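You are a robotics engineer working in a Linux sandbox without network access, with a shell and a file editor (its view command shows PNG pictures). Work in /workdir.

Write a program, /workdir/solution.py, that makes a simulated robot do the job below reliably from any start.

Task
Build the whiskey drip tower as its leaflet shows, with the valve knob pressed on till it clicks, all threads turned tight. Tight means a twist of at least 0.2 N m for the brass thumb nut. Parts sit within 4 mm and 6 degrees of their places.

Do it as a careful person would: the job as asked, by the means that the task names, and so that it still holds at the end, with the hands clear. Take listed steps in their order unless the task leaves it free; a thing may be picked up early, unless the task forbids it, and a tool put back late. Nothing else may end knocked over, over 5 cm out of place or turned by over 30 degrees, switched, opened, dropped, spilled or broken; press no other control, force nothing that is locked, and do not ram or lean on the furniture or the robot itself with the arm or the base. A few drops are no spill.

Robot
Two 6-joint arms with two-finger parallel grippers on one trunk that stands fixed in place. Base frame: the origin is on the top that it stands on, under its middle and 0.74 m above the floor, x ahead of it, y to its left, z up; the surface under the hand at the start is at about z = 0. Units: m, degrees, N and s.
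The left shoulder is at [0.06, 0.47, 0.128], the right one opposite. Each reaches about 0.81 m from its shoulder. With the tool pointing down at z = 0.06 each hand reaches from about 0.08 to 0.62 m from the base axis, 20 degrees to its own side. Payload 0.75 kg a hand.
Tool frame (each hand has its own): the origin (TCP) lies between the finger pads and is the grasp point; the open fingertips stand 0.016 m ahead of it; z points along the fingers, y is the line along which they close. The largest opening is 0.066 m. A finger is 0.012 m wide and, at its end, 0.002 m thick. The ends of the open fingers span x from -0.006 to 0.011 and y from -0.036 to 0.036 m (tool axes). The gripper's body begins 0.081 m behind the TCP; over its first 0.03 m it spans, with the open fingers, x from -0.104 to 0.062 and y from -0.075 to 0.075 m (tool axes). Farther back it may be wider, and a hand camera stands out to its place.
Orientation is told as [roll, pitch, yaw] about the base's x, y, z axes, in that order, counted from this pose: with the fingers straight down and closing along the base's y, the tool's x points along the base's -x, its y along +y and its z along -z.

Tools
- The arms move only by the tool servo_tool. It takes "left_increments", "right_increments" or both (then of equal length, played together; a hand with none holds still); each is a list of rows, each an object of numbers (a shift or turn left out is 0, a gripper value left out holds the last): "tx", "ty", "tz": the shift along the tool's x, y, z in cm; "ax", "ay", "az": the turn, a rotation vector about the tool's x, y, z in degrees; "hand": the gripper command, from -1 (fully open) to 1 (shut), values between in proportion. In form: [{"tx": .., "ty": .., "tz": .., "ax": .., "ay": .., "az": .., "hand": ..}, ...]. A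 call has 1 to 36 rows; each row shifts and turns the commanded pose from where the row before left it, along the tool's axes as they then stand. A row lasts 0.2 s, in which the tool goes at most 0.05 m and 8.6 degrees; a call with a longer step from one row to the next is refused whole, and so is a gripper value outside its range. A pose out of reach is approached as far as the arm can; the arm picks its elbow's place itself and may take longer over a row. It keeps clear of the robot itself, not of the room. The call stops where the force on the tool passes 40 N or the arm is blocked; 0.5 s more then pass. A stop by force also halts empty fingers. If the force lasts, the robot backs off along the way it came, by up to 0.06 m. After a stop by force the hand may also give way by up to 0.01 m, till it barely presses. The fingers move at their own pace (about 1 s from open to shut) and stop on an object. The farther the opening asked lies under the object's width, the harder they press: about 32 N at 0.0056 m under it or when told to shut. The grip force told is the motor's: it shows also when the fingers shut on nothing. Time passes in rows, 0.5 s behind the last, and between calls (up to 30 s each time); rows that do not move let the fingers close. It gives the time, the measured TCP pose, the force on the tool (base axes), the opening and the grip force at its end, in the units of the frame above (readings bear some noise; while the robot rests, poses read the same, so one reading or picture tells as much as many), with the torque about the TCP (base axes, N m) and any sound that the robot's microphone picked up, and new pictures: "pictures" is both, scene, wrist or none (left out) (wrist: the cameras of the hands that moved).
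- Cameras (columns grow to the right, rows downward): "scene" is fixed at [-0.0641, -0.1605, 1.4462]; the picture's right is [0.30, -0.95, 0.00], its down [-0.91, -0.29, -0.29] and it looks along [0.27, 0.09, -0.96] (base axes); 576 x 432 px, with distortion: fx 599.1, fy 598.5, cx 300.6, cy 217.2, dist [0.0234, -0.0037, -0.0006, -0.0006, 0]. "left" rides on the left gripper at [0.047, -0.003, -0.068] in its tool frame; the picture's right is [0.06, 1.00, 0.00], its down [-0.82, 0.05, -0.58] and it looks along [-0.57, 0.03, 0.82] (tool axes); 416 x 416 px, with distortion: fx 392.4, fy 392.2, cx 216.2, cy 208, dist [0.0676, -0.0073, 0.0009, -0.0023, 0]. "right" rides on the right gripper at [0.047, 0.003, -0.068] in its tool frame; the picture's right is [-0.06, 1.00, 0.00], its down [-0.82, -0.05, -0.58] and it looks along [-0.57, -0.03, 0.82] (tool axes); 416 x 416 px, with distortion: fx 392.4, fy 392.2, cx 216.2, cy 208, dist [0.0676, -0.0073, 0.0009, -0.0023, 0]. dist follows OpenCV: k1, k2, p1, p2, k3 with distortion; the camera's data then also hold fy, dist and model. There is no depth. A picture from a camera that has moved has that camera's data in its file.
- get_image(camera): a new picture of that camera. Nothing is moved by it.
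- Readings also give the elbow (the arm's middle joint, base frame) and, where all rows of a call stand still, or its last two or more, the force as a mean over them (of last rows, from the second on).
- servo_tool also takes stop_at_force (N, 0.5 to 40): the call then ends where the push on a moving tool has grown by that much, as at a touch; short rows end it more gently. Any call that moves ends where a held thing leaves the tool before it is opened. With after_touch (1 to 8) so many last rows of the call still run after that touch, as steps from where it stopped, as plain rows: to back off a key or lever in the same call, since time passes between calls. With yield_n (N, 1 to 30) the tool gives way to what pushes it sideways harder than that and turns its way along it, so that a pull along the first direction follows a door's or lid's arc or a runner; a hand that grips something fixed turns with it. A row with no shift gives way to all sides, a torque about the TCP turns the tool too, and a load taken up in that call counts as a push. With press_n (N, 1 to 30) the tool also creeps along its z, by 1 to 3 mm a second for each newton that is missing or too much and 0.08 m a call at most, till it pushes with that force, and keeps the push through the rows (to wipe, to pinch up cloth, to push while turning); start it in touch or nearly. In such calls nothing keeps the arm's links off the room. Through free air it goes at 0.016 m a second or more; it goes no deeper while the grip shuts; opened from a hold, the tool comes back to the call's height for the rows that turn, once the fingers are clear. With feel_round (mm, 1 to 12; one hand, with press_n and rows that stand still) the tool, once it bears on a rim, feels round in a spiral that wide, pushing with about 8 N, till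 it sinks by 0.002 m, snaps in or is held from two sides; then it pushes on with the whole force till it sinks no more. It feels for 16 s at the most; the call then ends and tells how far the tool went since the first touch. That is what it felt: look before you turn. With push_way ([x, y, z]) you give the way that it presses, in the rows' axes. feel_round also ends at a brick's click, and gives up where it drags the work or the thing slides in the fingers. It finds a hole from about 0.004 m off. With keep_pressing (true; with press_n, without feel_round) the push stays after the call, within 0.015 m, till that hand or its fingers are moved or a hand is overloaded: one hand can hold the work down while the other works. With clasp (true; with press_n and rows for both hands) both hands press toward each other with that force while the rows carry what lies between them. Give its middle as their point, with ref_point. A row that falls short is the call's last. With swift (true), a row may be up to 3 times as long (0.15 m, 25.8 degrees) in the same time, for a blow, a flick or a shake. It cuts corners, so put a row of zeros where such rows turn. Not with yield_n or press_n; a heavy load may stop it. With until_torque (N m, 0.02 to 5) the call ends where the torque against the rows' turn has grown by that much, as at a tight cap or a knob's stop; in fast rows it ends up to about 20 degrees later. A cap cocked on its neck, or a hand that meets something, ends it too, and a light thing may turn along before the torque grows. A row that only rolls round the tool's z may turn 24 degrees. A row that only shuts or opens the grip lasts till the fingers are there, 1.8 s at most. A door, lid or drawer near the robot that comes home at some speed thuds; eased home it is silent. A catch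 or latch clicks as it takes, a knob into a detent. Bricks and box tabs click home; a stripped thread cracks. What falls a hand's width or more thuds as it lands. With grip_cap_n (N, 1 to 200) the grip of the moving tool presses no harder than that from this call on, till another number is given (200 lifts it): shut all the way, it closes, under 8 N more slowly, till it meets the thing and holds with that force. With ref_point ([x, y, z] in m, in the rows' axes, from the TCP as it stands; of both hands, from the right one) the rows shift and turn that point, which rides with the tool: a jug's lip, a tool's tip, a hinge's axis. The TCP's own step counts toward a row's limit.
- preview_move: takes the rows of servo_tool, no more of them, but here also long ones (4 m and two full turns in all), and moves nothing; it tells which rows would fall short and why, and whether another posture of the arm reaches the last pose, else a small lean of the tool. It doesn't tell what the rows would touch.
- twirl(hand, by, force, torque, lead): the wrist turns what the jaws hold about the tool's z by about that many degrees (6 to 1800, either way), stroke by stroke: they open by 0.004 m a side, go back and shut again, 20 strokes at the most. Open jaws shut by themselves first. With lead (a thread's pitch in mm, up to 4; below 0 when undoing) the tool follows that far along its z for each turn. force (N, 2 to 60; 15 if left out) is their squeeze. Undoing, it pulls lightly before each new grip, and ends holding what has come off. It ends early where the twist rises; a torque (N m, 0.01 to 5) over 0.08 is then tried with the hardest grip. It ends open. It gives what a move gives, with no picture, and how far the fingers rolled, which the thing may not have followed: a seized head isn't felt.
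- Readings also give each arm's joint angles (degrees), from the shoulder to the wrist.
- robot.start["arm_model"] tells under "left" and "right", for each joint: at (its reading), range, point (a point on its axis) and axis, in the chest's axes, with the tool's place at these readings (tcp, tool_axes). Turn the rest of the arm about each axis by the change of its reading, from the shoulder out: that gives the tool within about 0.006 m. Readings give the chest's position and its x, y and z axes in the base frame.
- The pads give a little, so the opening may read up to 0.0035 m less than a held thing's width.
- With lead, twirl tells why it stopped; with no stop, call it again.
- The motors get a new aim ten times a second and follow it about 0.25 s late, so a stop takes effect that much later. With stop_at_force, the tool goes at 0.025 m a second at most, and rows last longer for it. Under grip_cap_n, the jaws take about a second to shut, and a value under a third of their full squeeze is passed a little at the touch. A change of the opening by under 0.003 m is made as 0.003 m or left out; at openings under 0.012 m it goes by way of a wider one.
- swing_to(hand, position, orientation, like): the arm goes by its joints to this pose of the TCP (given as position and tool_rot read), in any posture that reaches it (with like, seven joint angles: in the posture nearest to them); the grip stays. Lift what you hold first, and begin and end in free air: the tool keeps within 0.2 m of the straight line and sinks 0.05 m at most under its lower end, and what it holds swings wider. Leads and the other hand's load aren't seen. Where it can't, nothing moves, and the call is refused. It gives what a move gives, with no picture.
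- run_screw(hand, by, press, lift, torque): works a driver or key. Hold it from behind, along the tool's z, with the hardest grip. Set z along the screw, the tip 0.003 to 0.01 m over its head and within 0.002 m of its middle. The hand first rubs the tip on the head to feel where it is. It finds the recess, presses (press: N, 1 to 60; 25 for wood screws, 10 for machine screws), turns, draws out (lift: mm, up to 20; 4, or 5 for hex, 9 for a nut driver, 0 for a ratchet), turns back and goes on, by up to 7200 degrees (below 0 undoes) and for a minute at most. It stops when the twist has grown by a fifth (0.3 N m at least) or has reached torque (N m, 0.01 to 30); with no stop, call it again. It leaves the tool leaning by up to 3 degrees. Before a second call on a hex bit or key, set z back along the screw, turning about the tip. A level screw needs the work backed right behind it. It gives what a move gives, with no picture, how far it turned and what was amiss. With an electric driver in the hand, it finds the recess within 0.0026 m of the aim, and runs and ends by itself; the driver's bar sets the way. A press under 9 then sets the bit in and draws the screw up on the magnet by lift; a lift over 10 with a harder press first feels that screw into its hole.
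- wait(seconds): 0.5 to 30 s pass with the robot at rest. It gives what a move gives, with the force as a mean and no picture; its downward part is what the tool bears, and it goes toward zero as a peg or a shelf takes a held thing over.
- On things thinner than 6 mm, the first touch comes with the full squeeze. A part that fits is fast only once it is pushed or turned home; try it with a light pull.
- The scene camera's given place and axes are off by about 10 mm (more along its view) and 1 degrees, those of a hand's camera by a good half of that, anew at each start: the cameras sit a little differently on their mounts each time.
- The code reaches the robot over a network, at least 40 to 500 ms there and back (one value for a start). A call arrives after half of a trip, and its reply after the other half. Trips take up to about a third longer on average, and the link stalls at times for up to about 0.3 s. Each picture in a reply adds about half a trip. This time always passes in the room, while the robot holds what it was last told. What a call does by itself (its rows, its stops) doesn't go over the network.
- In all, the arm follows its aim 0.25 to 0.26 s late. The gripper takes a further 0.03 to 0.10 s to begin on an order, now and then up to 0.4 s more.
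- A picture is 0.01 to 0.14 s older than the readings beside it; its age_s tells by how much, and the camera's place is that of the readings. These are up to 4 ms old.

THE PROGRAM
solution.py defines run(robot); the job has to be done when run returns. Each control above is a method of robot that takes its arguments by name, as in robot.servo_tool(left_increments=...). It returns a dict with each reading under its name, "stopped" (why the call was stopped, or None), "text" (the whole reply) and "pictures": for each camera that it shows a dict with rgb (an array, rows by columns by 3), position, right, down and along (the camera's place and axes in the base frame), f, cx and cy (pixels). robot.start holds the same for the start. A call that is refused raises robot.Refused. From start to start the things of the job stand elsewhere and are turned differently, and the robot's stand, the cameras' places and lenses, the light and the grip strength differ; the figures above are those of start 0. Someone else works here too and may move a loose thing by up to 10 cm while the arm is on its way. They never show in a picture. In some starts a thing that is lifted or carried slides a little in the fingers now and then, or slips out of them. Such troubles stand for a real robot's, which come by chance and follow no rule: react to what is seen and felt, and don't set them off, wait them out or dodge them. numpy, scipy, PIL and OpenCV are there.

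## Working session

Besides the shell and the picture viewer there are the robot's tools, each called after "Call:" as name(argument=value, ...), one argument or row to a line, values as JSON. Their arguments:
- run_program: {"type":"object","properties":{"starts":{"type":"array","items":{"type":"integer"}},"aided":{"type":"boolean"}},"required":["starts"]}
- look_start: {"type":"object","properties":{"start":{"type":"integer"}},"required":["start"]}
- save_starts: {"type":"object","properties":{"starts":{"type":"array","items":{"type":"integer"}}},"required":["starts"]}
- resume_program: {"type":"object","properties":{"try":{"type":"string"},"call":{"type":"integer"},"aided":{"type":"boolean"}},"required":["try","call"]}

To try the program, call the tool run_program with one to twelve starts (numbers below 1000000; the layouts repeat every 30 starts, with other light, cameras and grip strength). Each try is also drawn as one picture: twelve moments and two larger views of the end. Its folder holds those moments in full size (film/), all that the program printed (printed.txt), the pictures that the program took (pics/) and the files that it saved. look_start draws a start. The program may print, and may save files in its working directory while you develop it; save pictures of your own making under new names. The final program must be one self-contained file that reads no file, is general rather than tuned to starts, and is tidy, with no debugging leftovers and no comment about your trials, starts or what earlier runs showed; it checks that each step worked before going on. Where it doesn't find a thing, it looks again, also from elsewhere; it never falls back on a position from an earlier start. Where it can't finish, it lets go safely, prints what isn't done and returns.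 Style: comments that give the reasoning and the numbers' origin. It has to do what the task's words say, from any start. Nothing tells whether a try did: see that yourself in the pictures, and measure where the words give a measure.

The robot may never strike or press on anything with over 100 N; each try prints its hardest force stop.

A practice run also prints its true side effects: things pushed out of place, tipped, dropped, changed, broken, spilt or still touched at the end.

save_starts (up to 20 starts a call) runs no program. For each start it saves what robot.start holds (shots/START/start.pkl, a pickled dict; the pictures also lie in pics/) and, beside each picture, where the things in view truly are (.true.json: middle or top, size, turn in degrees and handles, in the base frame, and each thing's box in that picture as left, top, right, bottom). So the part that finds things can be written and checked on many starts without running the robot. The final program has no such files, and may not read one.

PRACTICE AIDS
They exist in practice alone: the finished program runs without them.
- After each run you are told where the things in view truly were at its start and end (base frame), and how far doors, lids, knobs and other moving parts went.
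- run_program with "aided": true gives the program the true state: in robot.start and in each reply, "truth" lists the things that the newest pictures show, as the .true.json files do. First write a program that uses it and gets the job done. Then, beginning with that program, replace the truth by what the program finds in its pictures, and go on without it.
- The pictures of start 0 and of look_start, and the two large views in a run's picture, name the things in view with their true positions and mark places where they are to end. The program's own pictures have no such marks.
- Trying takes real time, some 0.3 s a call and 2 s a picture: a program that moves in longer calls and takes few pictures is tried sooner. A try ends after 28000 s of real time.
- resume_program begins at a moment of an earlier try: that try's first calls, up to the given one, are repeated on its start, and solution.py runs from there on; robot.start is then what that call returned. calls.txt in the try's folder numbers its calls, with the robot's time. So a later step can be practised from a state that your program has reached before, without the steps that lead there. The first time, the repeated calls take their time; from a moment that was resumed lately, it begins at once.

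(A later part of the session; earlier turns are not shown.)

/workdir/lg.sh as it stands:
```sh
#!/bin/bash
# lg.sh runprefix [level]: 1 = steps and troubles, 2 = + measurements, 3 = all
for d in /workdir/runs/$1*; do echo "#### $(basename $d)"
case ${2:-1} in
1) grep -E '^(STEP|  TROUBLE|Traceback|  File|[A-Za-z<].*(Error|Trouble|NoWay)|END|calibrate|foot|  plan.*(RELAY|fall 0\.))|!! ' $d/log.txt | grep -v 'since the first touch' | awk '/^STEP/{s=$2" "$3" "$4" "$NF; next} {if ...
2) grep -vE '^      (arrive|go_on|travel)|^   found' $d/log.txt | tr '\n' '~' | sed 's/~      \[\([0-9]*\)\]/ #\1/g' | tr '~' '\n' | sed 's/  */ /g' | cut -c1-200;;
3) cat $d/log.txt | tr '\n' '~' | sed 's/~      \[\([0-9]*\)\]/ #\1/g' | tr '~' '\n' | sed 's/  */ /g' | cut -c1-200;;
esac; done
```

Call:
run_program(
  starts=[7,17,6,22],
)

```text
start 7: the program ran to its end; ended at 1721 s after 696 calls; force stops 0; side effects: none; picture: runs/021_start7/film.png
truly, at the start (base frame, m): tower foot middle [0.369, 0.011, 0.125], turned -87.0 degrees; catch flask middle [0.259, -0.189, 0.042], turned 158.0 degrees; short copper spacer middle [0.218, 0.176, 0.052], turned -94.0 degrees; long black spacer middle [0.27, 0.198, 0.062], turned -94.0 degrees; short copper spacer middle [0.221, 0.226, 0.052], turned -94.0 degrees; long black spacer middle [0.273, 0.248, 0.062], turned -94.0 degrees; short copper spacer middle [0.225, 0.276, 0.052], turned -94.0 degrees; long black spacer middle [0.277, 0.298, 0.062], turned -94.0 degrees; walnut tower deck middle [0.413, 0.354, 0.024], turned -94.0 degrees; walnut tower deck middle [0.403, 0.203, 0.024], turned -94.0 degrees; clear spice jar middle [0.518, -0.324, 0.043], turned -97.0 degrees; stem filter middle [0.349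, -0.131, 0.047], turned 177.0 degrees; spice basket middle [0.533, -0.407, 0.036], turned -26.0 degrees; drip spreader middle [0.109, -0.337, 0.008], turned -162.0 degrees; amber whiskey tank middle [0.226, -0.011, 0.041], turned -83.0 degrees; valve rod middle [0.49, -0.27, 0.057], turned -90.0 degrees
truly, at the end (base frame, m): tower foot middle [0.372, 0.011, 0.125], turned -87.0 degrees; catch flask middle [0.367, 0.011, 0.052], turned -80.0 degrees; long black spacer middle [0.27, 0.198, 0.062], turned -94.0 degrees; short copper spacer middle [0.324, 0.064, 0.062], turned -119.0 degrees; long black spacer middle [0.273, 0.248, 0.062], turned -94.0 degrees; short copper spacer middle [0.33, -0.046, 0.062], turned 128.0 degrees; long black spacer middle [0.277, 0.298, 0.062], turned -94.0 degrees; walnut tower deck middle [0.374, 0.011, 0.11], turned -87.0 degrees; walnut tower deck middle [0.402, 0.202, 0.024], turned -94.0 degrees; clear spice jar middle [0.369, 0.013, 0.132], turned -45.0 degrees; stem filter middle [0.399, 0.04, 0.142], turned 176.0 degrees; spice basket middle [0.424, 0.069, 0.043], turned 64.0 degrees; drip spreader middle [0.264, 0.017, 0.008], turned -40.0 degrees; amber whiskey tank middle [0.176, -0.054, 0.029], turned -66.0 degrees; valve rod middle [0.49, -0.27, 0.057], turned -90.0 degrees; tank lid middle [0.476, -0.189, 0.018], turned -88.0 degrees
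short copper spacer: the short copper spacer cannot be put there as it is held
clear spice jar: the right arm was stopped: stopped in row 5 (right hand): the held thing left the tool; the commanded pose is now the measured one
spice basket: the spice basket cannot be put there as it is held
spice basket: the spice basket is not on its seat
drip spreader: the drip spreader is not on its seat
drip spreader: no grasp suits the drip spreader
drip spreader: no grasp suits the drip spreader
drip spreader: no grasp suits the drip spreader
drip spreader: no grasp suits the drip spreader
drip spreader: no grasp suits the drip spreader
drip spreader: no grasp suits the drip spreader

start 17: the program ran to its end; ended at 743 s after 350 calls; force stops 0; side effects: to shelf2 is still touched; picture: runs/021_start17/film.png
truly, at the start (base frame, m): tower foot middle [0.434, -0.049, 0.125], turned -92.0 degrees; catch flask middle [0.658, -0.323, 0.034], turned 29.0 degrees; short copper spacer middle [0.262, 0.107, 0.052], turned -89.0 degrees; long black spacer middle [0.312, 0.133, 0.062], turned -89.0 degrees; short copper spacer middle [0.261, 0.157, 0.052], turned -89.0 degrees; long black spacer middle [0.31, 0.183, 0.062], turned -89.0 degrees; short copper spacer middle [0.26, 0.207, 0.052], turned -89.0 degrees; long black spacer middle [0.309, 0.233, 0.062], turned -89.0 degrees; walnut tower deck middle [0.441, 0.302, 0.024], turned -89.0 degrees; walnut tower deck middle [0.444, 0.15, 0.024], turned -89.0 degrees; clear spice jar middle [0.485, -0.261, 0.043], turned -157.0 degrees; stem filter middle [0.497, -0.366, 0.047], turned -174.0 degrees; spice basket middle [0.243, -0.072, 0.028], turned -34.0 degrees; drip spreader middle [0.261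, -0.396, 0.016], turned 86.0 degrees; amber whiskey tank middle [0.144, -0.272, 0.041], turned 79.0 degrees; valve rod middle [0.49, -0.32, 0.057], turned -90.0 degrees
truly, at the end (base frame, m): tower foot middle [0.433, -0.05, 0.125], turned -91.0 degrees; catch flask middle [0.428, -0.05, 0.052], turned 92.0 degrees; short copper spacer middle [0.482, -0.051, 0.062], turned -114.0 degrees; long black spacer middle [0.312, 0.133, 0.062], turned -89.0 degrees; short copper spacer middle [0.39, 0.006, 0.062], turned -115.0 degrees; long black spacer middle [0.31, 0.183, 0.062], turned -89.0 degrees; short copper spacer middle [0.387, -0.104, 0.062], turned -139.0 degrees; long black spacer middle [0.309, 0.233, 0.062], turned -89.0 degrees; walnut tower deck middle [0.116, -0.136, 0.004], turned 178.0 degrees; walnut tower deck middle [0.442, 0.153, 0.054], turned -89.0 degrees; clear spice jar middle [0.485, -0.261, 0.043], turned -157.0 degrees; stem filter middle [0.497, -0.366, 0.047], turned -174.0 degrees; spice basket middle [0.243, -0.072, 0.028], turned -34.0 degrees; drip spreader middle [0.261, -0.396, 0.016], turned 86.0 degrees; amber whiskey tank middle [0.144, -0.272, 0.041], turned 79.0 degrees; valve rod middle [0.49, -0.32, 0.057], turned -90.0 degrees
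walnut tower deck: the grasp chosen does not suit the walnut tower deck as it lies
walnut tower deck: the walnut tower deck cannot be put there as it is held
walnut tower deck: the walnut tower deck cannot be put there as it is held
walnut tower deck: the walnut tower deck cannot be put there as it is held
walnut tower deck: the walnut tower deck cannot be put there as it is held
walnut tower deck: the walnut tower deck cannot be put there as it is held
walnut tower deck: the walnut tower deck cannot be put there as it is held

start 6: the program ran to its end; ended at 1529 s after 658 calls; force stops 0; side effects: none; picture: runs/021_start6/film.png
truly, at the start (base frame, m): tower foot middle [0.411, 0.016, 0.125], turned -77.0 degrees; catch flask middle [0.2, 0.033, 0.034], turned 88.0 degrees; short copper spacer middle [0.269, 0.194, 0.052], turned -90.0 degrees; long black spacer middle [0.319, 0.219, 0.062], turned -90.0 degrees; short copper spacer middle [0.269, 0.244, 0.052], turned -90.0 degrees; long black spacer middle [0.319, 0.269, 0.062], turned -90.0 degrees; short copper spacer middle [0.269, 0.294, 0.052], turned -90.0 degrees; long black spacer middle [0.319, 0.319, 0.062], turned -90.0 degrees; walnut tower deck middle [0.451, 0.386, 0.024], turned -90.0 degrees; walnut tower deck middle [0.451, 0.234, 0.024], turned -90.0 degrees; clear spice jar middle [0.297, -0.439, 0.035], turned -88.0 degrees; stem filter middle [0.553, -0.272, 0.045], turned -108.0 degrees; spice basket middle [0.259, -0.065, 0.028], turned 50.0 degrees; drip spreader middle [0.286, -0.309, 0.016], turned -42.0 degrees; amber whiskey tank middle [0.502, -0.335, 0.037], turned -155.0 degrees; valve rod middle [0.49, -0.27, 0.057], turned -90.0 degrees
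truly, at the end (base frame, m): tower foot middle [0.411, 0.016, 0.125], turned -77.0 degrees; catch flask middle [0.406, 0.015, 0.052], turned 20.0 degrees; long black spacer middle [0.461, 0.027, 0.168], turned 174.0 degrees; short copper spacer middle [0.356, 0.06, 0.062], turned -108.0 degrees; long black spacer middle [0.356, 0.06, 0.168], turned 133.0 degrees; short copper spacer middle [0.379, -0.048, 0.062], turned -148.0 degrees; long black spacer middle [0.327, 0.173, 0.016], turned -85.0 degrees; walnut tower deck middle [0.414, 0.017, 0.11], turned -78.0 degrees; walnut tower deck middle [0.451, 0.234, 0.024], turned -90.0 degrees; clear spice jar middle [0.407, 0.017, 0.127], turned 72.0 degrees; stem filter middle [0.406, 0.016, 0.157], turned -144.0 degrees; spice basket middle [0.406, 0.016, 0.15], turned 124.0 degrees; drip spreader middle [0.407, 0.016, 0.186], turned 24.0 degrees; amber whiskey tank middle [0.502, -0.335, 0.037], turned -155.0 degrees; valve rod middle [0.49, -0.27, 0.057], turned -90.0 degrees; tank lid middle [0.508, -0.478, 0.01], turned 52.0 degrees
long black spacer: no free way for the left arm
long black spacer: the long black spacer cannot be put there as it is held
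long black spacer: the long black spacer cannot be put there as it is held
long black spacer: the long black spacer is not where it was
long black spacer: no grasp suits the long black spacer
long black spacer: no grasp suits the long black spacer
long black spacer: no grasp suits the long black spacer

start 22: the program ran to its end; ended at 1058 s after 528 calls; force stops 0; side effects: none; picture: runs/021_start22/film.png
truly, at the start (base frame, m): tower foot middle [0.244, -0.003, 0.125], turned 1.0 degrees; catch flask middle [0.207, -0.159, 0.042], turned 147.0 degrees; short copper spacer middle [0.225, 0.175, 0.052], turned -90.0 degrees; long black spacer middle [0.275, 0.2, 0.062], turned -90.0 degrees; short copper spacer middle [0.225, 0.225, 0.052], turned -90.0 degrees; long black spacer middle [0.275, 0.25, 0.062], turned -90.0 degrees; short copper spacer middle [0.225, 0.275, 0.052], turned -90.0 degrees; long black spacer middle [0.275, 0.3, 0.062], turned -90.0 degrees; walnut tower deck middle [0.408, 0.366, 0.024], turned -90.0 degrees; walnut tower deck middle [0.408, 0.214, 0.024], turned -90.0 degrees; clear spice jar middle [0.309, -0.411, 0.043], turned -101.0 degrees; stem filter middle [0.504, -0.281, 0.044], turned 81.0 degrees; spice basket middle [0.387, -0.147, 0.036], turned -72.0 degrees; drip spreader middle [0.173, -0.382, 0.013], turned -96.0 degrees; amber whiskey tank middle [0.594, -0.328, 0.041], turned 111.0 degrees; valve rod middle [0.44, -0.27, 0.057], turned -90.0 degrees
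truly, at the end (base frame, m): tower foot middle [0.244, -0.003, 0.125], turned 1.0 degrees; catch flask middle [0.244, -0.009, 0.052], turned -113.0 degrees; long black spacer middle [0.275, 0.2, 0.062], turned -90.0 degrees; short copper spacer middle [0.19, -0.05, 0.062], turned -158.0 degrees; long black spacer middle [0.275, 0.25, 0.062], turned -90.0 degrees; long black spacer middle [0.275, 0.3, 0.062], turned -90.0 degrees; walnut tower deck middle [0.244, -0.001, 0.11], turned 1.0 degrees; walnut tower deck middle [0.408, 0.214, 0.024], turned -90.0 degrees; clear spice jar middle [0.248, -0.202, 0.036], turned -5.0 degrees; stem filter middle [0.254, -0.152, 0.031], turned -24.0 degrees; spice basket middle [0.252, -0.156, 0.034], turned 155.0 degrees; drip spreader middle [0.173, -0.382, 0.013], turned -96.0 degrees; amber whiskey tank middle [0.594, -0.328, 0.041], turned 111.0 degrees; valve rod middle [0.44, -0.27, 0.057], turned -90.0 degrees; tank lid middle [0.038, -0.209, 0.01], turned 100.0 degrees; brass thumb nut middle [0.117, 0.278, 0.008], turned 132.0 degrees
short copper spacer: the left arm was stopped: stopped in row 4 (left hand): the held thing left the tool; the commanded pose is now the measured one
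spice basket: the spice basket is not on its seat
spice basket: no grasp suits the spice basket
spice basket: no grasp suits the spice basket
spice basket: no grasp suits the spice basket
spice basket: no grasp suits the spice basket
spice basket: no grasp suits the spice basket
spice basket: no grasp suits the spice basket
```

```bash
cd /workdir; ./lg.sh 021 1
```

```text
#### 021_start17
calibrate 20 20 0.1197163561276332
foot [435.09 -50.69  -0.06] -92.35721769082089 trays [(array([ 395.64, -322.73]), 0), (array([381.22, 223.12]), -89)] parts 26
[4 walnut tower t=625]
  plan left lean -24 w 43.4 cost 4.6 fall 0.0 from [439.87 299.98  19.25] ('RELAY', array([ 120., -130.,    0.]))
  TROUBLE the grasp chosen does not suit the walnut tower deck as it lies
  plan left lean -16 w 43.4 cost 5.2 fall 0.0 from [442.79 147.52  19.39] ('RELAY', array([120., 190.,   0.]))
  TROUBLE the walnut tower deck cannot be put there as it is held
  TROUBLE the walnut tower deck cannot be put there as it is held
  TROUBLE the walnut tower deck cannot be put there as it is held
  TROUBLE the walnut tower deck cannot be put there as it is held
  TROUBLE the walnut tower deck cannot be put there as it is held
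  TROUBLE the walnut tower deck cannot be put there as it is held
Traceback (most recent call last):
  File "solution.py", line 2019, in run
  File "solution.py", line 2029, in run1
  File "solution.py", line 1974, in carry_out
<run_path>.Trouble: the walnut tower deck could not be fitted
#### 021_start22
calibrate 20 20 0.11754060998108579
foot [240.92  -9.07  -0.14] 1.400389615567316 trays [(array([ 336.59, -271.68]), 0), (array([337.1 , 289.04]), -90)] parts 26
[3 short copper t=494]
      !! t=530 stopped in row 4 (left hand): the held thing left the tool; the commanded pose is now the measured one stopped in row 4 (left hand): the held thing left the tool; the commanded pose is now the me
  TROUBLE the left arm was stopped: stopped in row 4 (left hand): the held thing left the tool; the commanded pose is now the measured one
[7 spice basket t=888]
      !! t=965  heard: thud
  TROUBLE the spice basket is not on its seat
  TROUBLE no grasp suits the spice basket
  TROUBLE no grasp suits the spice basket
  TROUBLE no grasp suits the spice basket
  TROUBLE no grasp suits the spice basket
  TROUBLE no grasp suits the spice basket
  TROUBLE no grasp suits the spice basket
Traceback (most recent call last):
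  File "solution.py", line 2019, in run
  File "solution.py", line 2029, in run1
  File "solution.py", line 1974, in carry_out
<run_path>.Trouble: the spice basket could not be fitted
#### 021_start6
calibrate 20 20 0.10027759215182688
foot [408.46  15.31  -0.  ] -77.44900556501223 trays [(array([ 392.34, -270.6 ]), 0), (array([385.53, 310.42]), -90)] parts 26
[11 long black t=1318]
  TROUBLE no free way for the left arm
  TROUBLE the long black spacer cannot be put there as it is held
  TROUBLE the long black spacer cannot be put there as it is held
  TROUBLE the long black spacer is not where it was
  TROUBLE no grasp suits the long black spacer
  TROUBLE no grasp suits the long black spacer
  TROUBLE no grasp suits the long black spacer
Traceback (most recent call last):
  File "solution.py", line 2019, in run
  File "solution.py", line 2029, in run1
  File "solution.py", line 1974, in carry_out
<run_path>.Trouble: the long black spacer could not be fitted
#### 021_start7
calibrate 21 21 0.10974435841276317
foot [361.44  11.68  -0.05] -87.17212792962246 trays [(array([ 387.77, -269.43]), 0), (array([337.1 , 284.79]), -94)] parts 26
[3 short copper t=633]
  TROUBLE the short copper spacer cannot be put there as it is held
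[5 clear spice t=913]
      !! t=950 stopped in row 5 (right hand): the held thing left the tool; the commanded pose is now the measured one heard: thud | stopped in row 5 (right hand): the held thing left the tool; the commanded po
  TROUBLE the right arm was stopped: stopped in row 5 (right hand): the held thing left the tool; the commanded pose is now the measured one
[7 spice basket t=1166]
  TROUBLE the spice basket cannot be put there as it is held
  TROUBLE the spice basket is not on its seat
[8 drip spreader t=1419]
      !! t=1562  heard: thud
      !! t=1620  heard: thud
  TROUBLE the drip spreader is not on its seat
  TROUBLE no grasp suits the drip spreader
  TROUBLE no grasp suits the drip spreader
  TROUBLE no grasp suits the drip spreader
  TROUBLE no grasp suits the drip spreader
  TROUBLE no grasp suits the drip spreader
  TROUBLE no grasp suits the drip spreader
Traceback (most recent call last):
  File "solution.py", line 2019, in run
  File "solution.py", line 2029, in run1
  File "solution.py", line 1974, in carry_out
<run_path>.Trouble: the drip spreader could not be fitted
```

```bash
cd /workdir && for s in 6 7 17; do grep '== keep' runs/021_start$s/log.txt | cut -c9- | tr '\n' ';'; echo; done; ./lg.sh 021_start6 2 | cut -c1-170; awk '{print $4}' runs/021_start6/calls.txt | sort | uniq -c
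```

```text
done 248.8 cpu 55 real 274;done0 361.0 cpu 59 real 390;done1 462.1 cpu 62 real 516;done2 563.0 cpu 64 real 632;done3 656.9 cpu 65 real 747;done4 749.3 cpu 67 real 855;done5 846.8 cpu 75 real 956;done6 922.1 cpu 76 real 1034;done7 1006.6 cpu 78 real 1142;done8 1126.6 cpu 83 real 1283;done9 1220.0 cpu 85 real 1406;done10 1317.5 cpu 88 real 1531;trouble 1317.5 cpu 89 real 1532;trouble 1358.6 cpu 91 real 1567;trouble 1421.0 cpu 93 real 1630;trouble 1464.7 cpu 95 real 1674;trouble 1492.7 cpu 113 real 1712;trouble 1512.0 cpu 128 real 1737;trouble 1528.8 cpu 144 real 1761;
done 260.3 cpu 32 real 258;done0 382.8 cpu 37 real 381;done1 501.4 cpu 39 real 517;done2 633.2 cpu 42 real 688;trouble 677.0 cpu 43 real 726;done3 811.4 cpu 46 real 868;done4 912.6 cpu 48 real 969;trouble 950.4 cpu 49 real 999;done5 1076.9 cpu 52 real 1144;done6 1166.5 cpu 55 real 1231;trouble 1203.2 cpu 56 real 1257;trouble 1387.6 cpu 59 real 1534;done7 1418.6 cpu 61 real 1558;trouble 1635.8 cpu 65 real 1972;trouble 1689.8 cpu 71 real 2015;trouble 1696.6 cpu 75 real 2023;trouble 1702.6 cpu 79 real 2030;trouble 1708.7 cpu 83 real 2037;trouble 1714.4 cpu 87 real 2044;trouble 1720.3 cpu 91 real 2052;
done 223.6 cpu 51 real 258;done0 328.8 cpu 53 real 365;done1 429.4 cpu 56 real 486;done2 521.2 cpu 58 real 602;done3 625.4 cpu 60 real 732;trouble 700.9 cpu 63 real 802;trouble 734.1 cpu 64 real 827;trouble 735.9 cpu 64 real 829;trouble 737.7 cpu 64 real 831;trouble 739.5 cpu 64 real 833;trouble 741.3 cpu 64 real 834;trouble 743.1 cpu 64 real 836;
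#### 021_start6
calibrate 20 20 0.10027759215182688
foot [408.46 15.31 -0. ] -77.44900556501223 trays [(array([ 392.34, -270.6 ]), 0), (array([385.53, 310.42]), -90)] parts 26
== keep done 248.8 cpu 55 real 274
STEP 0 catch flask t=249
 plan left lean -64 w 29.6 cost 0.8 fall 0 from [202.57 32.81 0.17] 
 refit [ 0.85 -1.63 -0.99] z -0.8 tilt 1.0 score 0.58 0.58 #1
 refit [ 0.28 -0.19 -0.09] z -0.9 tilt 0.2 score 0.53 0.54 #2
 gripped 27.7 32.8 [ 1.67 -2.38 1.41]
 in hand [-1.65 -0. 1.81] [-0.17 2.42 0.38] score 0.38 #3
 measure: load-entry [-0.6 1.43 11.77] tilt [-0.07 0.4 ] seat moved [ 0.25 -2.01 -0.47] scores 0.45 0.64 [-96, 20, 120] #4
 press [ 0.06 -0.12 -0.1 ] F [-0.4 1.3 4. ]
 lowered to 1.6
 inspect [-0.19 0.22 -0.15] tilt 0.3 score 0.69 #5
== keep done0 361.0 cpu 59 real 390
STEP 1 short copper spacer t=361
 plan left lean 50 w 16.0 cost 0.6 fall 0 from [270.84 194.46 7.9 ] 
 refit [ 0.2 -0.67 -0.74] z 7.2 tilt 0.1 score 0.79 0.79 #6
 refit [0.38 0.52 0.48] z 7.6 tilt 0.1 score 0.83 0.80 #7
 gripped 14.4 33.0 [ 0.03 0.98 -0.47]
 in hand [-0.76 -0.04 -0.56] [ 0.12 -1.94 0.16] score 0.66 #8
 measure: load-entry [-0.09 -3.68 11.25] tilt [0.47 1.93] seat moved [-0.28 0.08 0.03] scores 0.84 0.74 [-82, 20, 100] #9
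 press [-0. 0. -0.1] F [-2.5 4.3 4.1]
 lowered to 0.6
 inspect [ 0.98 -0.24 -0.89] tilt 0.6 score 0.76 #10
== keep done1 462.1 cpu 62 real 516
STEP 2 short copper spacer t=462
 plan left lean 50 w 16.0 cost 0.6 fall 0 from [270.62 244.45 7.92] 
 refit [-0.1 -0.61 -1.1 ] z 6.8 tilt 0.1 score 0.81 0.80 #11
 refit [0.53 0.86 1.06] z 7.9 tilt 0.1 score 0.83 0.79 #12
 gripped 14.6 33.0 [-0.18 0.59 -0.33]
 in hand [-0.93 -0.2 -0.51] [ 0.37 -3.07 0.54] score 0.65 #13
 measure: load-entry [ 5.32 -2.02 11.54] tilt [-2.87 1.28] seat moved [ 0.25 0.12 -0. ] scores 0.86 0.63 [-5, 60, 140] #14
 press [ 0.32 -0.3 -1.2 ] F [-2.5 0.5 6.6]
 lowered to 1.0
 inspect [ 0.32 -0.26 -0.01] tilt 0.7 score 0.73 #15
== keep done2 563.0 cpu 64 real 632
STEP 3 short copper spacer t=563
 plan left lean 57 w 16.0 cost 0.7 fall 0 from [270.64 294.17 8.47] 
 refit [-0.32 0.01 -1.27] z 7.2 tilt 0.2 score 0.87 0.86 #16
 refit [0.18 0.17 0.19] z 7.4 tilt 0.1 score 0.86 0.81 #17
 gripped 14.4 33.0 [ 0.59 0.29 -0.72]
 in hand [-0.54 -0.02 0.26] [ 0.51 -1.28 0.82] score 0.61 #18
 measure: load-entry [ 1.38 -2.16 11.14] tilt [-0.79 1.04] seat moved [0.1 0.46 0.08] scores 0.82 0.71 [-22, 60, 140] #19
 press [-0.11 -0.44 -3.28] F [-3.1 5.9 6.6]
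 lowered to -1.0
 inspect [ 0.93 -0.62 -0.48] tilt 0.3 score 0.78 #20
== keep done3 656.9 cpu 65 real 747
STEP 4 walnut tower deck t=657
 plan left lean 44 w 44.4 cost 1.4 fall 0 from [445.34 385.94 20.32] 
 refit [-0.23 0.02 -0.55] z 19.8 tilt 0.3 score 0.81 0.81 #21
 refit [ 0.79 0.04 -0.68] z 19.1 tilt 0.0 score 0.83 0.87 #22
 gripped 44.0 32.4 [ 0.31 -0.99 -0.7 ]
 in hand [ 0.13 0.25 -0.2 ] [-0.06 0.42 0.02] score 0.75 #23
 measure: load-entry [ 0.94 0.01 11.53] tilt [-0.15 -0.69] seat moved [-0.55 -0.53 0.6 ] scores 0.82 0.82 [-85, 99, 20] yaw 0.09 #24
 press [-0.05 -0.01 -4.78] F [-0.2 4. 5.5]
 lowered to -1.7
 inspect [-0.7 -1.02 0.55] tilt 0.3 score 0.76 #25
== keep done4 749.3 cpu 67 real 855
STEP 5 clear spice jar t=749
 plan right lean -72 w 58.0 cost 2.6 fall 0 from [ 298.75 -438.51 0.24] 
 refit [ 0.7 0.09 -0.45] z -0.2 tilt 0.3 score 0.60 0.61 #26
 refit [-0.03 0.14 0.12] z -0.1 tilt 0.2 score 0.55 0.37 #27
 gripped 57.0 32.7 [ 0.39 0.15 -0.61]
 in hand [ 0.47 0.17 -1.14] [ 0.11 -2.02 -0.32] score 0.50 #28
 measure: load-entry [-0.75 2.5 9.08] tilt [ 0.43 -0.22] seat moved [-0.44 -1.48 -0.37] scores 0.62 0.86 [80, 0, -80] #29
 press [ 0.49 0.71 -1.03] F [0.4 0.2 5.1]
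 lowered to 0.8
 inspect [-0.99 -0.46 -0.46] tilt 0.6 score 0.35 #30
== keep done5 846.8 cpu 75 real 956
STEP 6 stem filter t=847
 plan right lean -57 w 12.0 cost 0.3 fall 0 from [ 542.73 -272.22 6.75] 
 refit [0.55 0.22 0.17] z 6.9 tilt 19.1 score 0.73 0.73 #31
 refit [-0.33 -0.3 0.77] z 7.7 tilt 18.8 score 0.75 0.69 #32
 gripped 10.4 33.0 [-0.19 0.2 -0.61]
 in hand [ 0.82 -0.03 0.71] [ 0.03 -1.72 -0.06] score 0.67 #33
 measure: load-entry [-0.71 -0.19 14.29] tilt [0.95 0.5 ] seat moved [ 0.06 0.16 -1.83] scores 0.72 0.72 [11, -60, -140] #34
 press [ 0.73 0.84 -1.41] F [-0.3 0.9 5.6]
 lowered to 0.8
 inspect [-0.65 1.76 -0.12] tilt 0.7 score 0.72 #35
== keep done6 922.1 cpu 76 real 1034
STEP 7 spice basket t=922
 plan right lean -72 w 49.4 cost 2.5 fall 0 from [261.43 -65.08 -0.22] 
 refit [-0.61 0.38 -0.04] z -0.3 tilt 0.1 score 0.82 0.83 #36
 refit [ 0.28 0.09 -0.27] z -0.5 tilt 0.1 score 0.76 0.75 #37
 gripped 48.3 32.8 [ 0.44 0.83 -0.56]
 in hand [ 0.84 0.11 -1.23] [ 0.04 -0.05 -0.14] score 0.68 #38
 measure: load-entry [ 1.42 1.05 12.87] tilt [ 0.03 -0.44] seat moved [-1.5 -0.43 -1.31] scores 0.88 0.65 [80, -99, 0] #39
 press [ 0.08 0.17 -0.12] F [ 0.4 -0.2 3.7]
 lowered to 2.0
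 inspect [0.52 1.22 0.06] tilt 1.7 score 0.86 #40
== keep done7 1006.6 cpu 78 real 1142
STEP 8 drip spreader t=1007
 plan right lean -44 w 24.0 cost 0.6 fall 0 from [ 288.19 -308.97 8.7 ] 
 refit [ 0.36 0.21 -1.04] z 7.7 tilt 0.2 score 0.74 0.74 #41
 refit [ 0.14 -0.1 -0.13] z 7.5 tilt 0.3 score 0.81 0.84 #42
 gripped 22.6 33.3 [ 1.19 -0.26 -0.05]
 in hand [-0.24 0.01 0.28] [ 0.01 0.2 -0.01] score 0.68 #43
 measure: load-entry [ 0.35 -3.37 11.95] tilt [-0.02 0.21] seat moved [ 0.04 2.82 -0.6 ] scores 0.73 0.72 [11, -100, -20] #44
 tower [ 0.19 -0.39 -0. ] yaw -0.10 score 0.64 #45
 measure: load-entry [ 0.12 -3.35 12.03] tilt [0.05 0.23] seat moved [ 0.05 3.21 -0.54] scores 0.76 0.72 [11, -20, -100] #46
 press [ 0.12 0.38 -0.06] F [1.9 5.2 6.3]
 lowered to 0.8
 inspect [ 0.3 1.29 -0.17] tilt 0.6 score 0.72 #47
== keep done8 1126.6 cpu 83 real 1283
STEP 9 long black spacer t=1127
 plan left lean 50 w 16.0 cost 0.6 fall 0 from [320.76 219.63 8.19] 
 refit [ 0.77 -1.09 -1.18] z 7.0 tilt 0.0 score 0.86 0.85 #48
 refit [-0.42 1.04 0.81] z 7.8 tilt 0.1 score 0.89 0.86 #49
 gripped 14.4 32.5 [ 0.63 0.9 -0.67]
 in hand [ 0.09 -0.2 0.56] [-0.32 0.28 -0.35] score 0.63 #50
 measure: load-entry [-1.26 -0.77 10.86] tilt [ 0.93 -0.18] seat moved [-0.54 0.37 -0.11] scores 0.85 0.71 [-82, 20, 100] #51
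 press [ 0.66 -0.48 -2.46] F [-0.2 3. 8.5]
 lowered to -0.5
 inspect [ 0.59 -0.22 0.01] tilt 0.6 score 0.74 #52
== keep done9 1220.0 cpu 85 real 1406
STEP 10 long black spacer t=1220
 plan left lean 50 w 16.0 cost 0.5 fall 0 from [320.8 269.56 8.2 ] 
 refit [ 0.57 -0.55 -1.49] z 6.7 tilt 0.1 score 0.84 0.84 #53
 refit [-0.44 0.94 1.14] z 7.8 tilt 0.1 score 0.88 0.85 #54
 gripped 14.3 32.9 [0.41 1.18 0.55]
 in hand [-1.04 0.31 0.32] [-0.65 0.34 -0.81] score 0.80 #55
 measure: load-entry [ 1.74 -0.91 11.53] tilt [0.07 0.02] seat moved [-0.62 0.41 -0.18] scores 0.85 0.68 [-109, -1, 80] #56
 press [-0.11 -0.09 -2.77] F [0.2 3. 7.2]
 lowered to -0.4
 inspect [ 0.14 -0.35 -0.1 ] tilt 0.1 score 0.82 #57
== keep done10 1317.5 cpu 88 real 1531
STEP 11 long black spacer t=1318
 TROUBLE no free way for the left arm
== keep trouble 1317.5 cpu 89 real 1532
 plan left lean -44 w 16.0 cost 0.6 fall 0 from [320.63 319.48 8.02] 
 refit [ 0.84 0.48 -1.76] z 6.3 tilt 0.3 score 0.84 0.84 #58
 refit [-0.36 -0.4 0.69] z 7.0 tilt 0.1 score 0.82 0.73 #59
 gripped 14.6 32.6 [-0.17 0.46 -0.5 ]
 in hand [-0.65 0.29 0.67] [ 0.1 -2.27 -0.06] score 0.86 #60
 TROUBLE the long black spacer cannot be put there as it is held
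== keep trouble 1358.6 cpu 91 real 1567
 in hand [ 1.45 -0. 2.31] [ 0.03 1.24 -0.03] score 0.86 #61
 press [ 0.08 -0.48 -1.32] F [-1.7 0.8 8.2]
 refit [-1.77 -0.35 -0.25] z 7.4 tilt 0.8 score 0.86 0.88 #62
 plan left lean -44 w 16.0 cost 0.6 fall 0 from [279.03 170.29 7.39] 
 refit [-1.25 -0.43 -1.85] z 5.5 tilt 0.5 score 0.84 0.85 #63
 refit [-1.04 -0.07 1.29] z 6.8 tilt 0.2 score 0.83 0.74 #64
 gripped 14.6 33.1 [ 0.79 -0.41 0.6 ]
 in hand [-0.96 0.25 -0.39] [-0.16 -2.21 0.18] score 0.87 #65
 TROUBLE the long black spacer cannot be put there as it is held
== keep trouble 1421.0 cpu 93 real 1630
 in hand [1.29 0. 0.8 ] [ 0.17 0.68 -0.15] score 0.87 #66
 press [ 0.04 -0.27 -1.32] F [-0.5 0.1 5.3]
 refit [ 4.28 -0.49 0.24] z 8.1 tilt 4.7 score 0.34 0.34 #67
 plan left lean -44 w 16.0 cost 0.6 fall 0 from [283.92 169.34 8.14] 
 refit [0.33 2.2 0.62] z 8.8 tilt 6.8 score 0.13 0.13 #68
 TROUBLE the long black spacer is not where it was
== keep trouble 1464.7 cpu 95 real 1674
 TROUBLE no grasp suits the long black spacer
== keep trouble 1492.7 cpu 113 real 1712
 TROUBLE no grasp suits the long black spacer
== keep trouble 1512.0 cpu 128 real 1737
 TROUBLE no grasp suits the long black spacer
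== keep trouble 1528.8 cpu 144 real 1761
Traceback (most recent call last):
 File "solution.py", line 2019, in run
 try: run1(robot)
 



^^^^^^^
 File "solution.py", line 2029, in run1
 b.carry_out(STEPS[k]);keep(b,'done%d'%k,k=k)
 










^^^^^^^^^^
 File "solution.py", line 1974, in carry_out
 raise Trouble("the %s could not be fitted" % step.shape.name)
<run_path>.Trouble: the long black spacer could not be fitted

    148 get_image
    504 servo_tool
      6 wait
```

```bash
cd /workdir && ./lg.sh 021_start22 3 | sed -n '/^STEP 4/,/TROUBLE the spice/p' | grep -v arrive | cut -c1-170; ./lg.sh 021_start7 3 | sed -n '/^STEP 5/,/^STEP 8/p' | grep -v arrive | cut -c1-170
```

```text
STEP 4 walnut tower deck t=643
 plan left lean 44 w 44.4 cost 0.8 fall 0 from [397.16 364.59 19.85] 
 refit [ 0.68 0.06 -1.05] z 18.8 tilt 0.4 score 0.79 0.78 #23
 refit [-0.66 -0.22 0.58] z 19.4 tilt 0.5 score 0.81 0.83 #24
 go_on [-1.47 1.41 -0.29] F [0.3 0.2 2.3]
 gripped 43.7 31.8 [ 1.27 -1.41 -0.11]
 in hand [-0.46 0.01 4.24] [ 0.17 1.54 -0.2 ] score 0.68 #25
 measure: load-entry [ 0.48 -0.05 11.49] tilt [ 0.16 -0.16] seat moved [-0.08 -0.1 -0.33] scores 0.79 0.74 [-16, 79, 160] yaw 0.01 #26
 go_on [-0.04 -0.4 0.55] F [ 0.1 -6.8 1.4]
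 go_on [ 0.02 -0.68 -1.1 ] F [-0.2 -2.5 1.9]
 go_on [ 0.18 -0.74 -2.94] F [ 0.1 -1.4 1.8]
 go_on [ 0.26 -0.88 -6.19] F [-0.2 -1.2 1.9]
 go_on [ 0.2 -0.67 -5.17] F [-0.5 -1.2 0.7]
 go_on [ 0.03 -0.84 -5.54] F [ 0.2 -1.4 1. ]
 go_on [ 0.18 -0.99 -6.53] F [ 0.8 -1.2 1.1]
 go_on [ 0.11 -0.86 -5.74] F [ 0.2 -0.7 1. ]
 go_on [ 0.01 -0.36 -6.03] F [-0.6 -1.3 1.2]
 press [ 0.54 -0.78 -1.69] F [-0.6 -0.5 5.1]
 lowered to 0.6
 inspect [-0.34 -0.5 -0.32] tilt 0.3 score 0.80 #27
== keep done4 727.6 cpu 50 real 833
STEP 5 clear spice jar t=728
 travel left 2 0.005
 plan right lean -80 w 58.0 cost 2.2 fall 0 from [ 305.18 -412.46 7.4 ] 
 refit [ 0.7 -0.6 -0.01] z 7.4 tilt 0.2 score 0.66 0.66 #28
 refit [0.22 0.81 0.82] z 8.2 tilt 0.1 score 0.54 0.25 #29
 go_on [-0.24 0.37 0.31] F [ 1.1 1.8 -2.8]
 gripped 57.0 32.2 [ 0.44 -0.46 -0.21]
 travel right 4 0.005
 in hand [-0.55 0.49 0.17] [ 0.09 0.06 -0.43] score 0.47 #30
 measure: load-entry [ 1.56 0.55 10.36] tilt [-0.2 -0.22] seat moved [-0.87 0.18 0.07] scores 0.51 0.85 [20, -60, -140] #31
 go_on [ 0.67 0.05 -1.17] F [-0.3 1. 1.2]
 go_on [ 0.29 0.44 -1.37] F [-0.4 0.9 1.1]
 press [ 0.22 0.84 -1.61] F [-0.2 -0.5 4.9]
 lowered to 0.7
 inspect [-0.79 0.06 0.64] tilt 0.2 score 0.48 #32
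== keep done5 814.5 cpu 55 real 927
STEP 6 stem filter t=814
 travel right 3 0.011
 plan right lean 57 w 12.0 cost 0.4 fall 0 from [ 489.97 -282.65 4.91] 
 refit [ 1.03 0.15 -0.11] z 4.8 tilt 17.9 score 0.70 0.71 #33
 refit [-1.44 0.25 1.64] z 6.4 tilt 17.1 score 0.76 0.79 #34
 go_on [ 0.96 0.25 -1.1 ] F [-3.4 -0.1 0.7]
 gripped 10.5 32.5 [-0.26 0.55 1.39]
 in hand [ 0.5 0.48 -0.33] [-0.2 1.07 -0.31] score 0.82 #35
 measure: load-entry [ 0.35 -0.09 12.97] tilt [-0.38 -0.2 ] seat moved [-0.17 0.2 0.12] scores 0.74 0.59 [96, -60, -139] #36
 go_on [ 0.46 -1.29 0.8 ] F [-0.2 -0.8 0.7]
 go_on [ 1.57 -0.36 1.01] F [ 0.9 -0.8 1.7]
 go_on [ 0.82 -0.06 1.73] F [1.7 0.1 1.6]
 press [ 0.27 0.97 -1.65] F [-0.6 -0.3 4.8]
 lowered to -0.3
 inspect [-1.13 1.95 -1.64] tilt 0.2 score 0.84 #37
== keep done6 888.0 cpu 57 real 1004
STEP 7 spice basket t=888
 plan left lean -64 w 49.4 cost 1.7 fall 0 from [ 383.5 -148.48 7.14] 
 refit [ 0.4 -0.1 -0.5] z 6.6 tilt 2.5 score 0.64 0.65 #38
 refit [0.33 2.81 1.71] z 8.3 tilt 1.5 score 0.75 0.83 #39
 go_on [-0.64 -1.1 -0.03] F [-4.5 5.2 1.4]
 gripped 48.0 31.7 [ 1.34 -1.02 1.19]
 in hand [-0.49 0.07 0.57] [ 0.73 -0.13 -1.49] score 0.72 #40
 measure: load-entry [-1.64 -0.4 11. ] tilt [0.51 0.41] seat moved [0.48 0.33 0.4 ] scores 0.80 0.61 [-106, 80, 160] #41
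 go_on [ 0.89 -0.84 0.68] F [0.8 0.1 2.4]
 go_on [ 0.6 -0.57 1.92] F [1.6 0. 1.9]
 go_on [ 0.9 -0.2 2.18] F [0.7 0.5 1.8]
 go_on [1.1 0.49 0.24] F [0.4 0.2 2.6]
 go_on [ 1.24 -0.06 0.17] F [0.6 0.7 0.7]
 press [-0.26 -0.7 -3.04] F [1. 1. 6.]
 lowered to -0.8
 inspect [-1.8 0.1 1.85] tilt 1.5 score 0.32 #42
 !! t=965 heard: thud
 inspect [-3.55 0.44 0.52] tilt 2.7 score 0.21 #43
 TROUBLE the spice basket is not on its seat
STEP 5 clear spice jar t=913
 plan right lean -16 w 58.0 cost 2.2 fall 0 from [ 516.18 -322.71 7.81] 
 refit [ 0.09 -0.23 0.17] z 8.0 tilt 0.3 score 0.64 0.64 #31
 refit [ 0.37 -0.01 -0.24] z 7.7 tilt 0.3 score 0.63 0.59 #32
 go_on [-0.2 -1.02 0.43] F [0.2 0.4 2.1]
 gripped 57.0 32.5 [ 0. 1.43 -0.92]
 !! t=950 stopped in row 5 (right hand): the held thing left the tool; the commanded pose is now the measured one heard: thud | stopped in row 5 (right hand): the held th
 TROUBLE the right arm was stopped: stopped in row 5 (right hand): the held thing left the tool; the commanded pose is now the measured one
== keep trouble 950.4 cpu 49 real 999
 found clear spice jar [ 507.32 -334.62 8.67] tilt 0 score 0.54
 plan right lean -16 w 58.0 cost 2.2 fall 0 from [ 507.12 -334.5 8.67] 
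 refit [ 0.09 -0.09 -0.26] z 8.4 tilt 0.5 score 0.61 0.61 #33
 refit [ 0.71 -0.1 -0.37] z 8.0 tilt 0.3 score 0.64 0.66 #34
 go_on [ 0.36 -0.79 -0.12] F [2.4 0.1 1.7]
 gripped 56.4 32.9 [-0.45 1.59 -0.47]
 in hand [ 0.18 -0.06 -0.4 ] [ 1.58 0.07 -0.46] score 0.57 #35
 travel left 2 0.011
 travel left 4 0.011
 measure: load-entry [-0.28 0.94 12.92] tilt [-0.05 -0.08] seat moved [ 0.53 -0.71 -0.16] scores 0.57 0.69 [71, 0, -80] #36
 go_on [ 2.2 -0.65 -0.93] F [5.8 7.8 2. ]
 go_on [ 2.17 -0.33 -7.33] F [4.9 7.1 0.2]
 go_on [ 1.95 -0.41 -7.85] F [3.4 5.1 0.6]
 press [ 0.32 0.19 -2.62] F [4.8 6. 6.5]
 lowered to -0.1
 inspect [-1.13 0.08 -0.56] tilt 0.1 score 0.73 #37
== keep done5 1076.9 cpu 52 real 1144
STEP 6 stem filter t=1077
 plan right lean -57 w 12.0 cost 0.2 fall 0 from [ 346.13 -129.93 8.07] 
 refit [ 0. -0.13 -0.14] z 7.9 tilt 0.5 score 0.75 0.74 #38
 refit [-0.3 -0.1 0.04] z 8.0 tilt 0.6 score 0.75 0.64 #39
 go_on [-0.83 0.73 -0.47] F [-2.9 -1.9 1.3]
 gripped 10.5 33.0 [ 3.14 0.17 -0.05]
 in hand [ 0.91 -0.14 -0.2 ] [ 0.08 -1.28 -0.12] score 0.65 #40
 measure: load-entry [ 1.51 -1.34 13.17] tilt [-0.3 0.73] seat moved [-1.09 0.27 -1.71] scores 0.75 0.63 [111, -99, -1] #41
 go_on [-0.01 -0.31 -1.36] F [0.8 0.7 0.8]
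 go_on [-0.11 -0.75 -1.24] F [0.9 1.8 1.8]
 go_on [-0.51 -1.47 -1.06] F [ 1.2 -0.6 0.7]
 press [-0.16 0.41 -1.85] F [0.9 0.1 6.4]
 lowered to 0.1
 inspect [-0.39 0.17 0.3 ] tilt 0.4 score 0.67 #42
== keep done6 1166.5 cpu 55 real 1231
STEP 7 spice basket t=1166
 plan right lean -72 w 49.4 cost 2.7 fall 0 from [ 531.21 -406.07 7.76] 
 refit [ 0.27 -0.35 0.15] z 7.9 tilt 0.1 score 0.65 0.70 #43
 refit [-0.38 -0.11 0.24] z 8.2 tilt 0.3 score 0.74 0.80 #44
 go_on [ 0.38 -0.31 -0.13] F [-3.9 -0.6 2. ]
 gripped 48.3 33.4 [ 0.63 0.6 -1.17]
 TROUBLE the spice basket cannot be put there as it is held
== keep trouble 1203.2 cpu 56 real 1257
 in hand [ 0.76 -0.11 -0.65] [ 0.11 0.69 -0.34] score 0.74 #45
 go_on [ 0.91 0.1 -0.43] F [0.3 1. 0.5]
 press [ 0.22 -0.21 -2.57] F [-0.4 -1. 2.8]
 refit [-0.25 0.33 0.8 ] z 7.7 tilt 1.1 score 0.73 0.73 #46
 plan right lean -72 w 49.4 cost 2.7 fall 0 from [ 259.75 -190.39 7.7 ] 
 refit [ 1.41 -0.38 -0.29] z 7.4 tilt 0.1 score 0.80 0.80 #47
 refit [ 0.04 -0.03 -0.05] z 7.4 tilt 0.1 score 0.79 0.70 #48
 go_on [ 0.11 -0.41 -0.67] F [0.3 1. 1.9]
 gripped 48.3 33.1 [ 0.22 -0.29 -0. ]
 in hand [ 1.56 -0.14 -1.23] [-0.07 1.09 0.23] score 0.74 #49
 travel left 2 0.011
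 measure: load-entry [-1.27 -0.21 14.97] tilt [0.15 1.26] seat moved [-0.08 0.83 -0.78] scores 0.37 0.73 [71, 0, -81] #50
 go_on [-0.21 -0.47 -0.19] F [0.6 1.4 1.4]
 go_on [-0.14 -0.88 -0.05] F [1.4 1.3 1.4]
 go_on [-0.53 -1.88 -6.95] F [0.1 0. 4.9]
 go_on [ -0.44 -3.54 -23.05] F [-1.1 -2.6 13.6]
 press [ 0.32 -1.57 -0.53] F [-0.5 -2.8 10.7]
 in hand [0.42 0.54 1.29] [ 0.04 5.21 -0.18] score 0.32 #51
 !! t=1346 the right tool went since the first touch: [0.0, 0.0008, -0.0002]
 press [-0.2 0.85 -0.17] F [-0.6 -1.9 5.4]
 go_on [ -1.27 -0.87 -17.54] F [-2.2 -5.5 15.5]
 press [-0.28 -1.16 -0.23] F [-2.6 -4.5 11.2]
 in hand [ 0.38 0.18 -0.12] [-0.01 2.1 0.01] score 0.35 #52
 !! t=1366 the right tool went since the first touch: [-0.005, -0.0066, -0.0018]
 press [-4.73 -6.75 -1.65] F [ 1. -0.9 5.2]
 go_on [ -0.06 -0.93 -17.41] F [-1.8 -5. 14.8]
 press [-0.08 -1.05 -0.42] F [-1.1 -3.3 11.5]
 in hand [ 2.8 -0.01 -2.32] [ 0.04 2.41 -0.34] score 0.50 #53
 lowered to 28.4
 inspect [0.01 0.01 0.07] tilt 0.0 score 0.00 #54
 inspect [ 2.32 -1.93 0.02] tilt 1.7 score 0.37 #55
 TROUBLE the spice basket is not on its seat
== keep trouble 1387.6 cpu 59 real 1534
 tower [ 0.43 -0.04 0. ] yaw -0.15 score 0.65 #56
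 inspect [-0.18 -1.08 0.87] tilt 0.7 score 0.36 #57
== keep done7 1418.6 cpu 61 real 1558
STEP 8 drip spreader t=1419
```

```bash
cd /workdir && r=runs/021_start7/dbg; q=runs/021_start22/dbg; python3 - <<'EOF'
import cv2,numpy as np,glob
def g(r,n): return cv2.imread(glob.glob('/workdir/runs/021_start%d/dbg/%03d_*.jpg'%(r,n))[0])
rows=[[g(7,50)],[g(7,55)],[g(7,42),g(7,51),g(7,53)],[g(22,43)],[g(22,41)]]
rows=[np.hstack(r) for r in rows];W=max(r.shape[1] for r in rows)
im=np.vstack([np.pad(r,((0,0),(0,W-r.shape[1]),(0,0))) for r in rows]);cv2.imwrite('/workdir/v/a.png',cv2.resize(im,None,fx=.7,fy=.7,interpolation=cv2.INTER_AREA))
EOF
```

```text
(no output)
```

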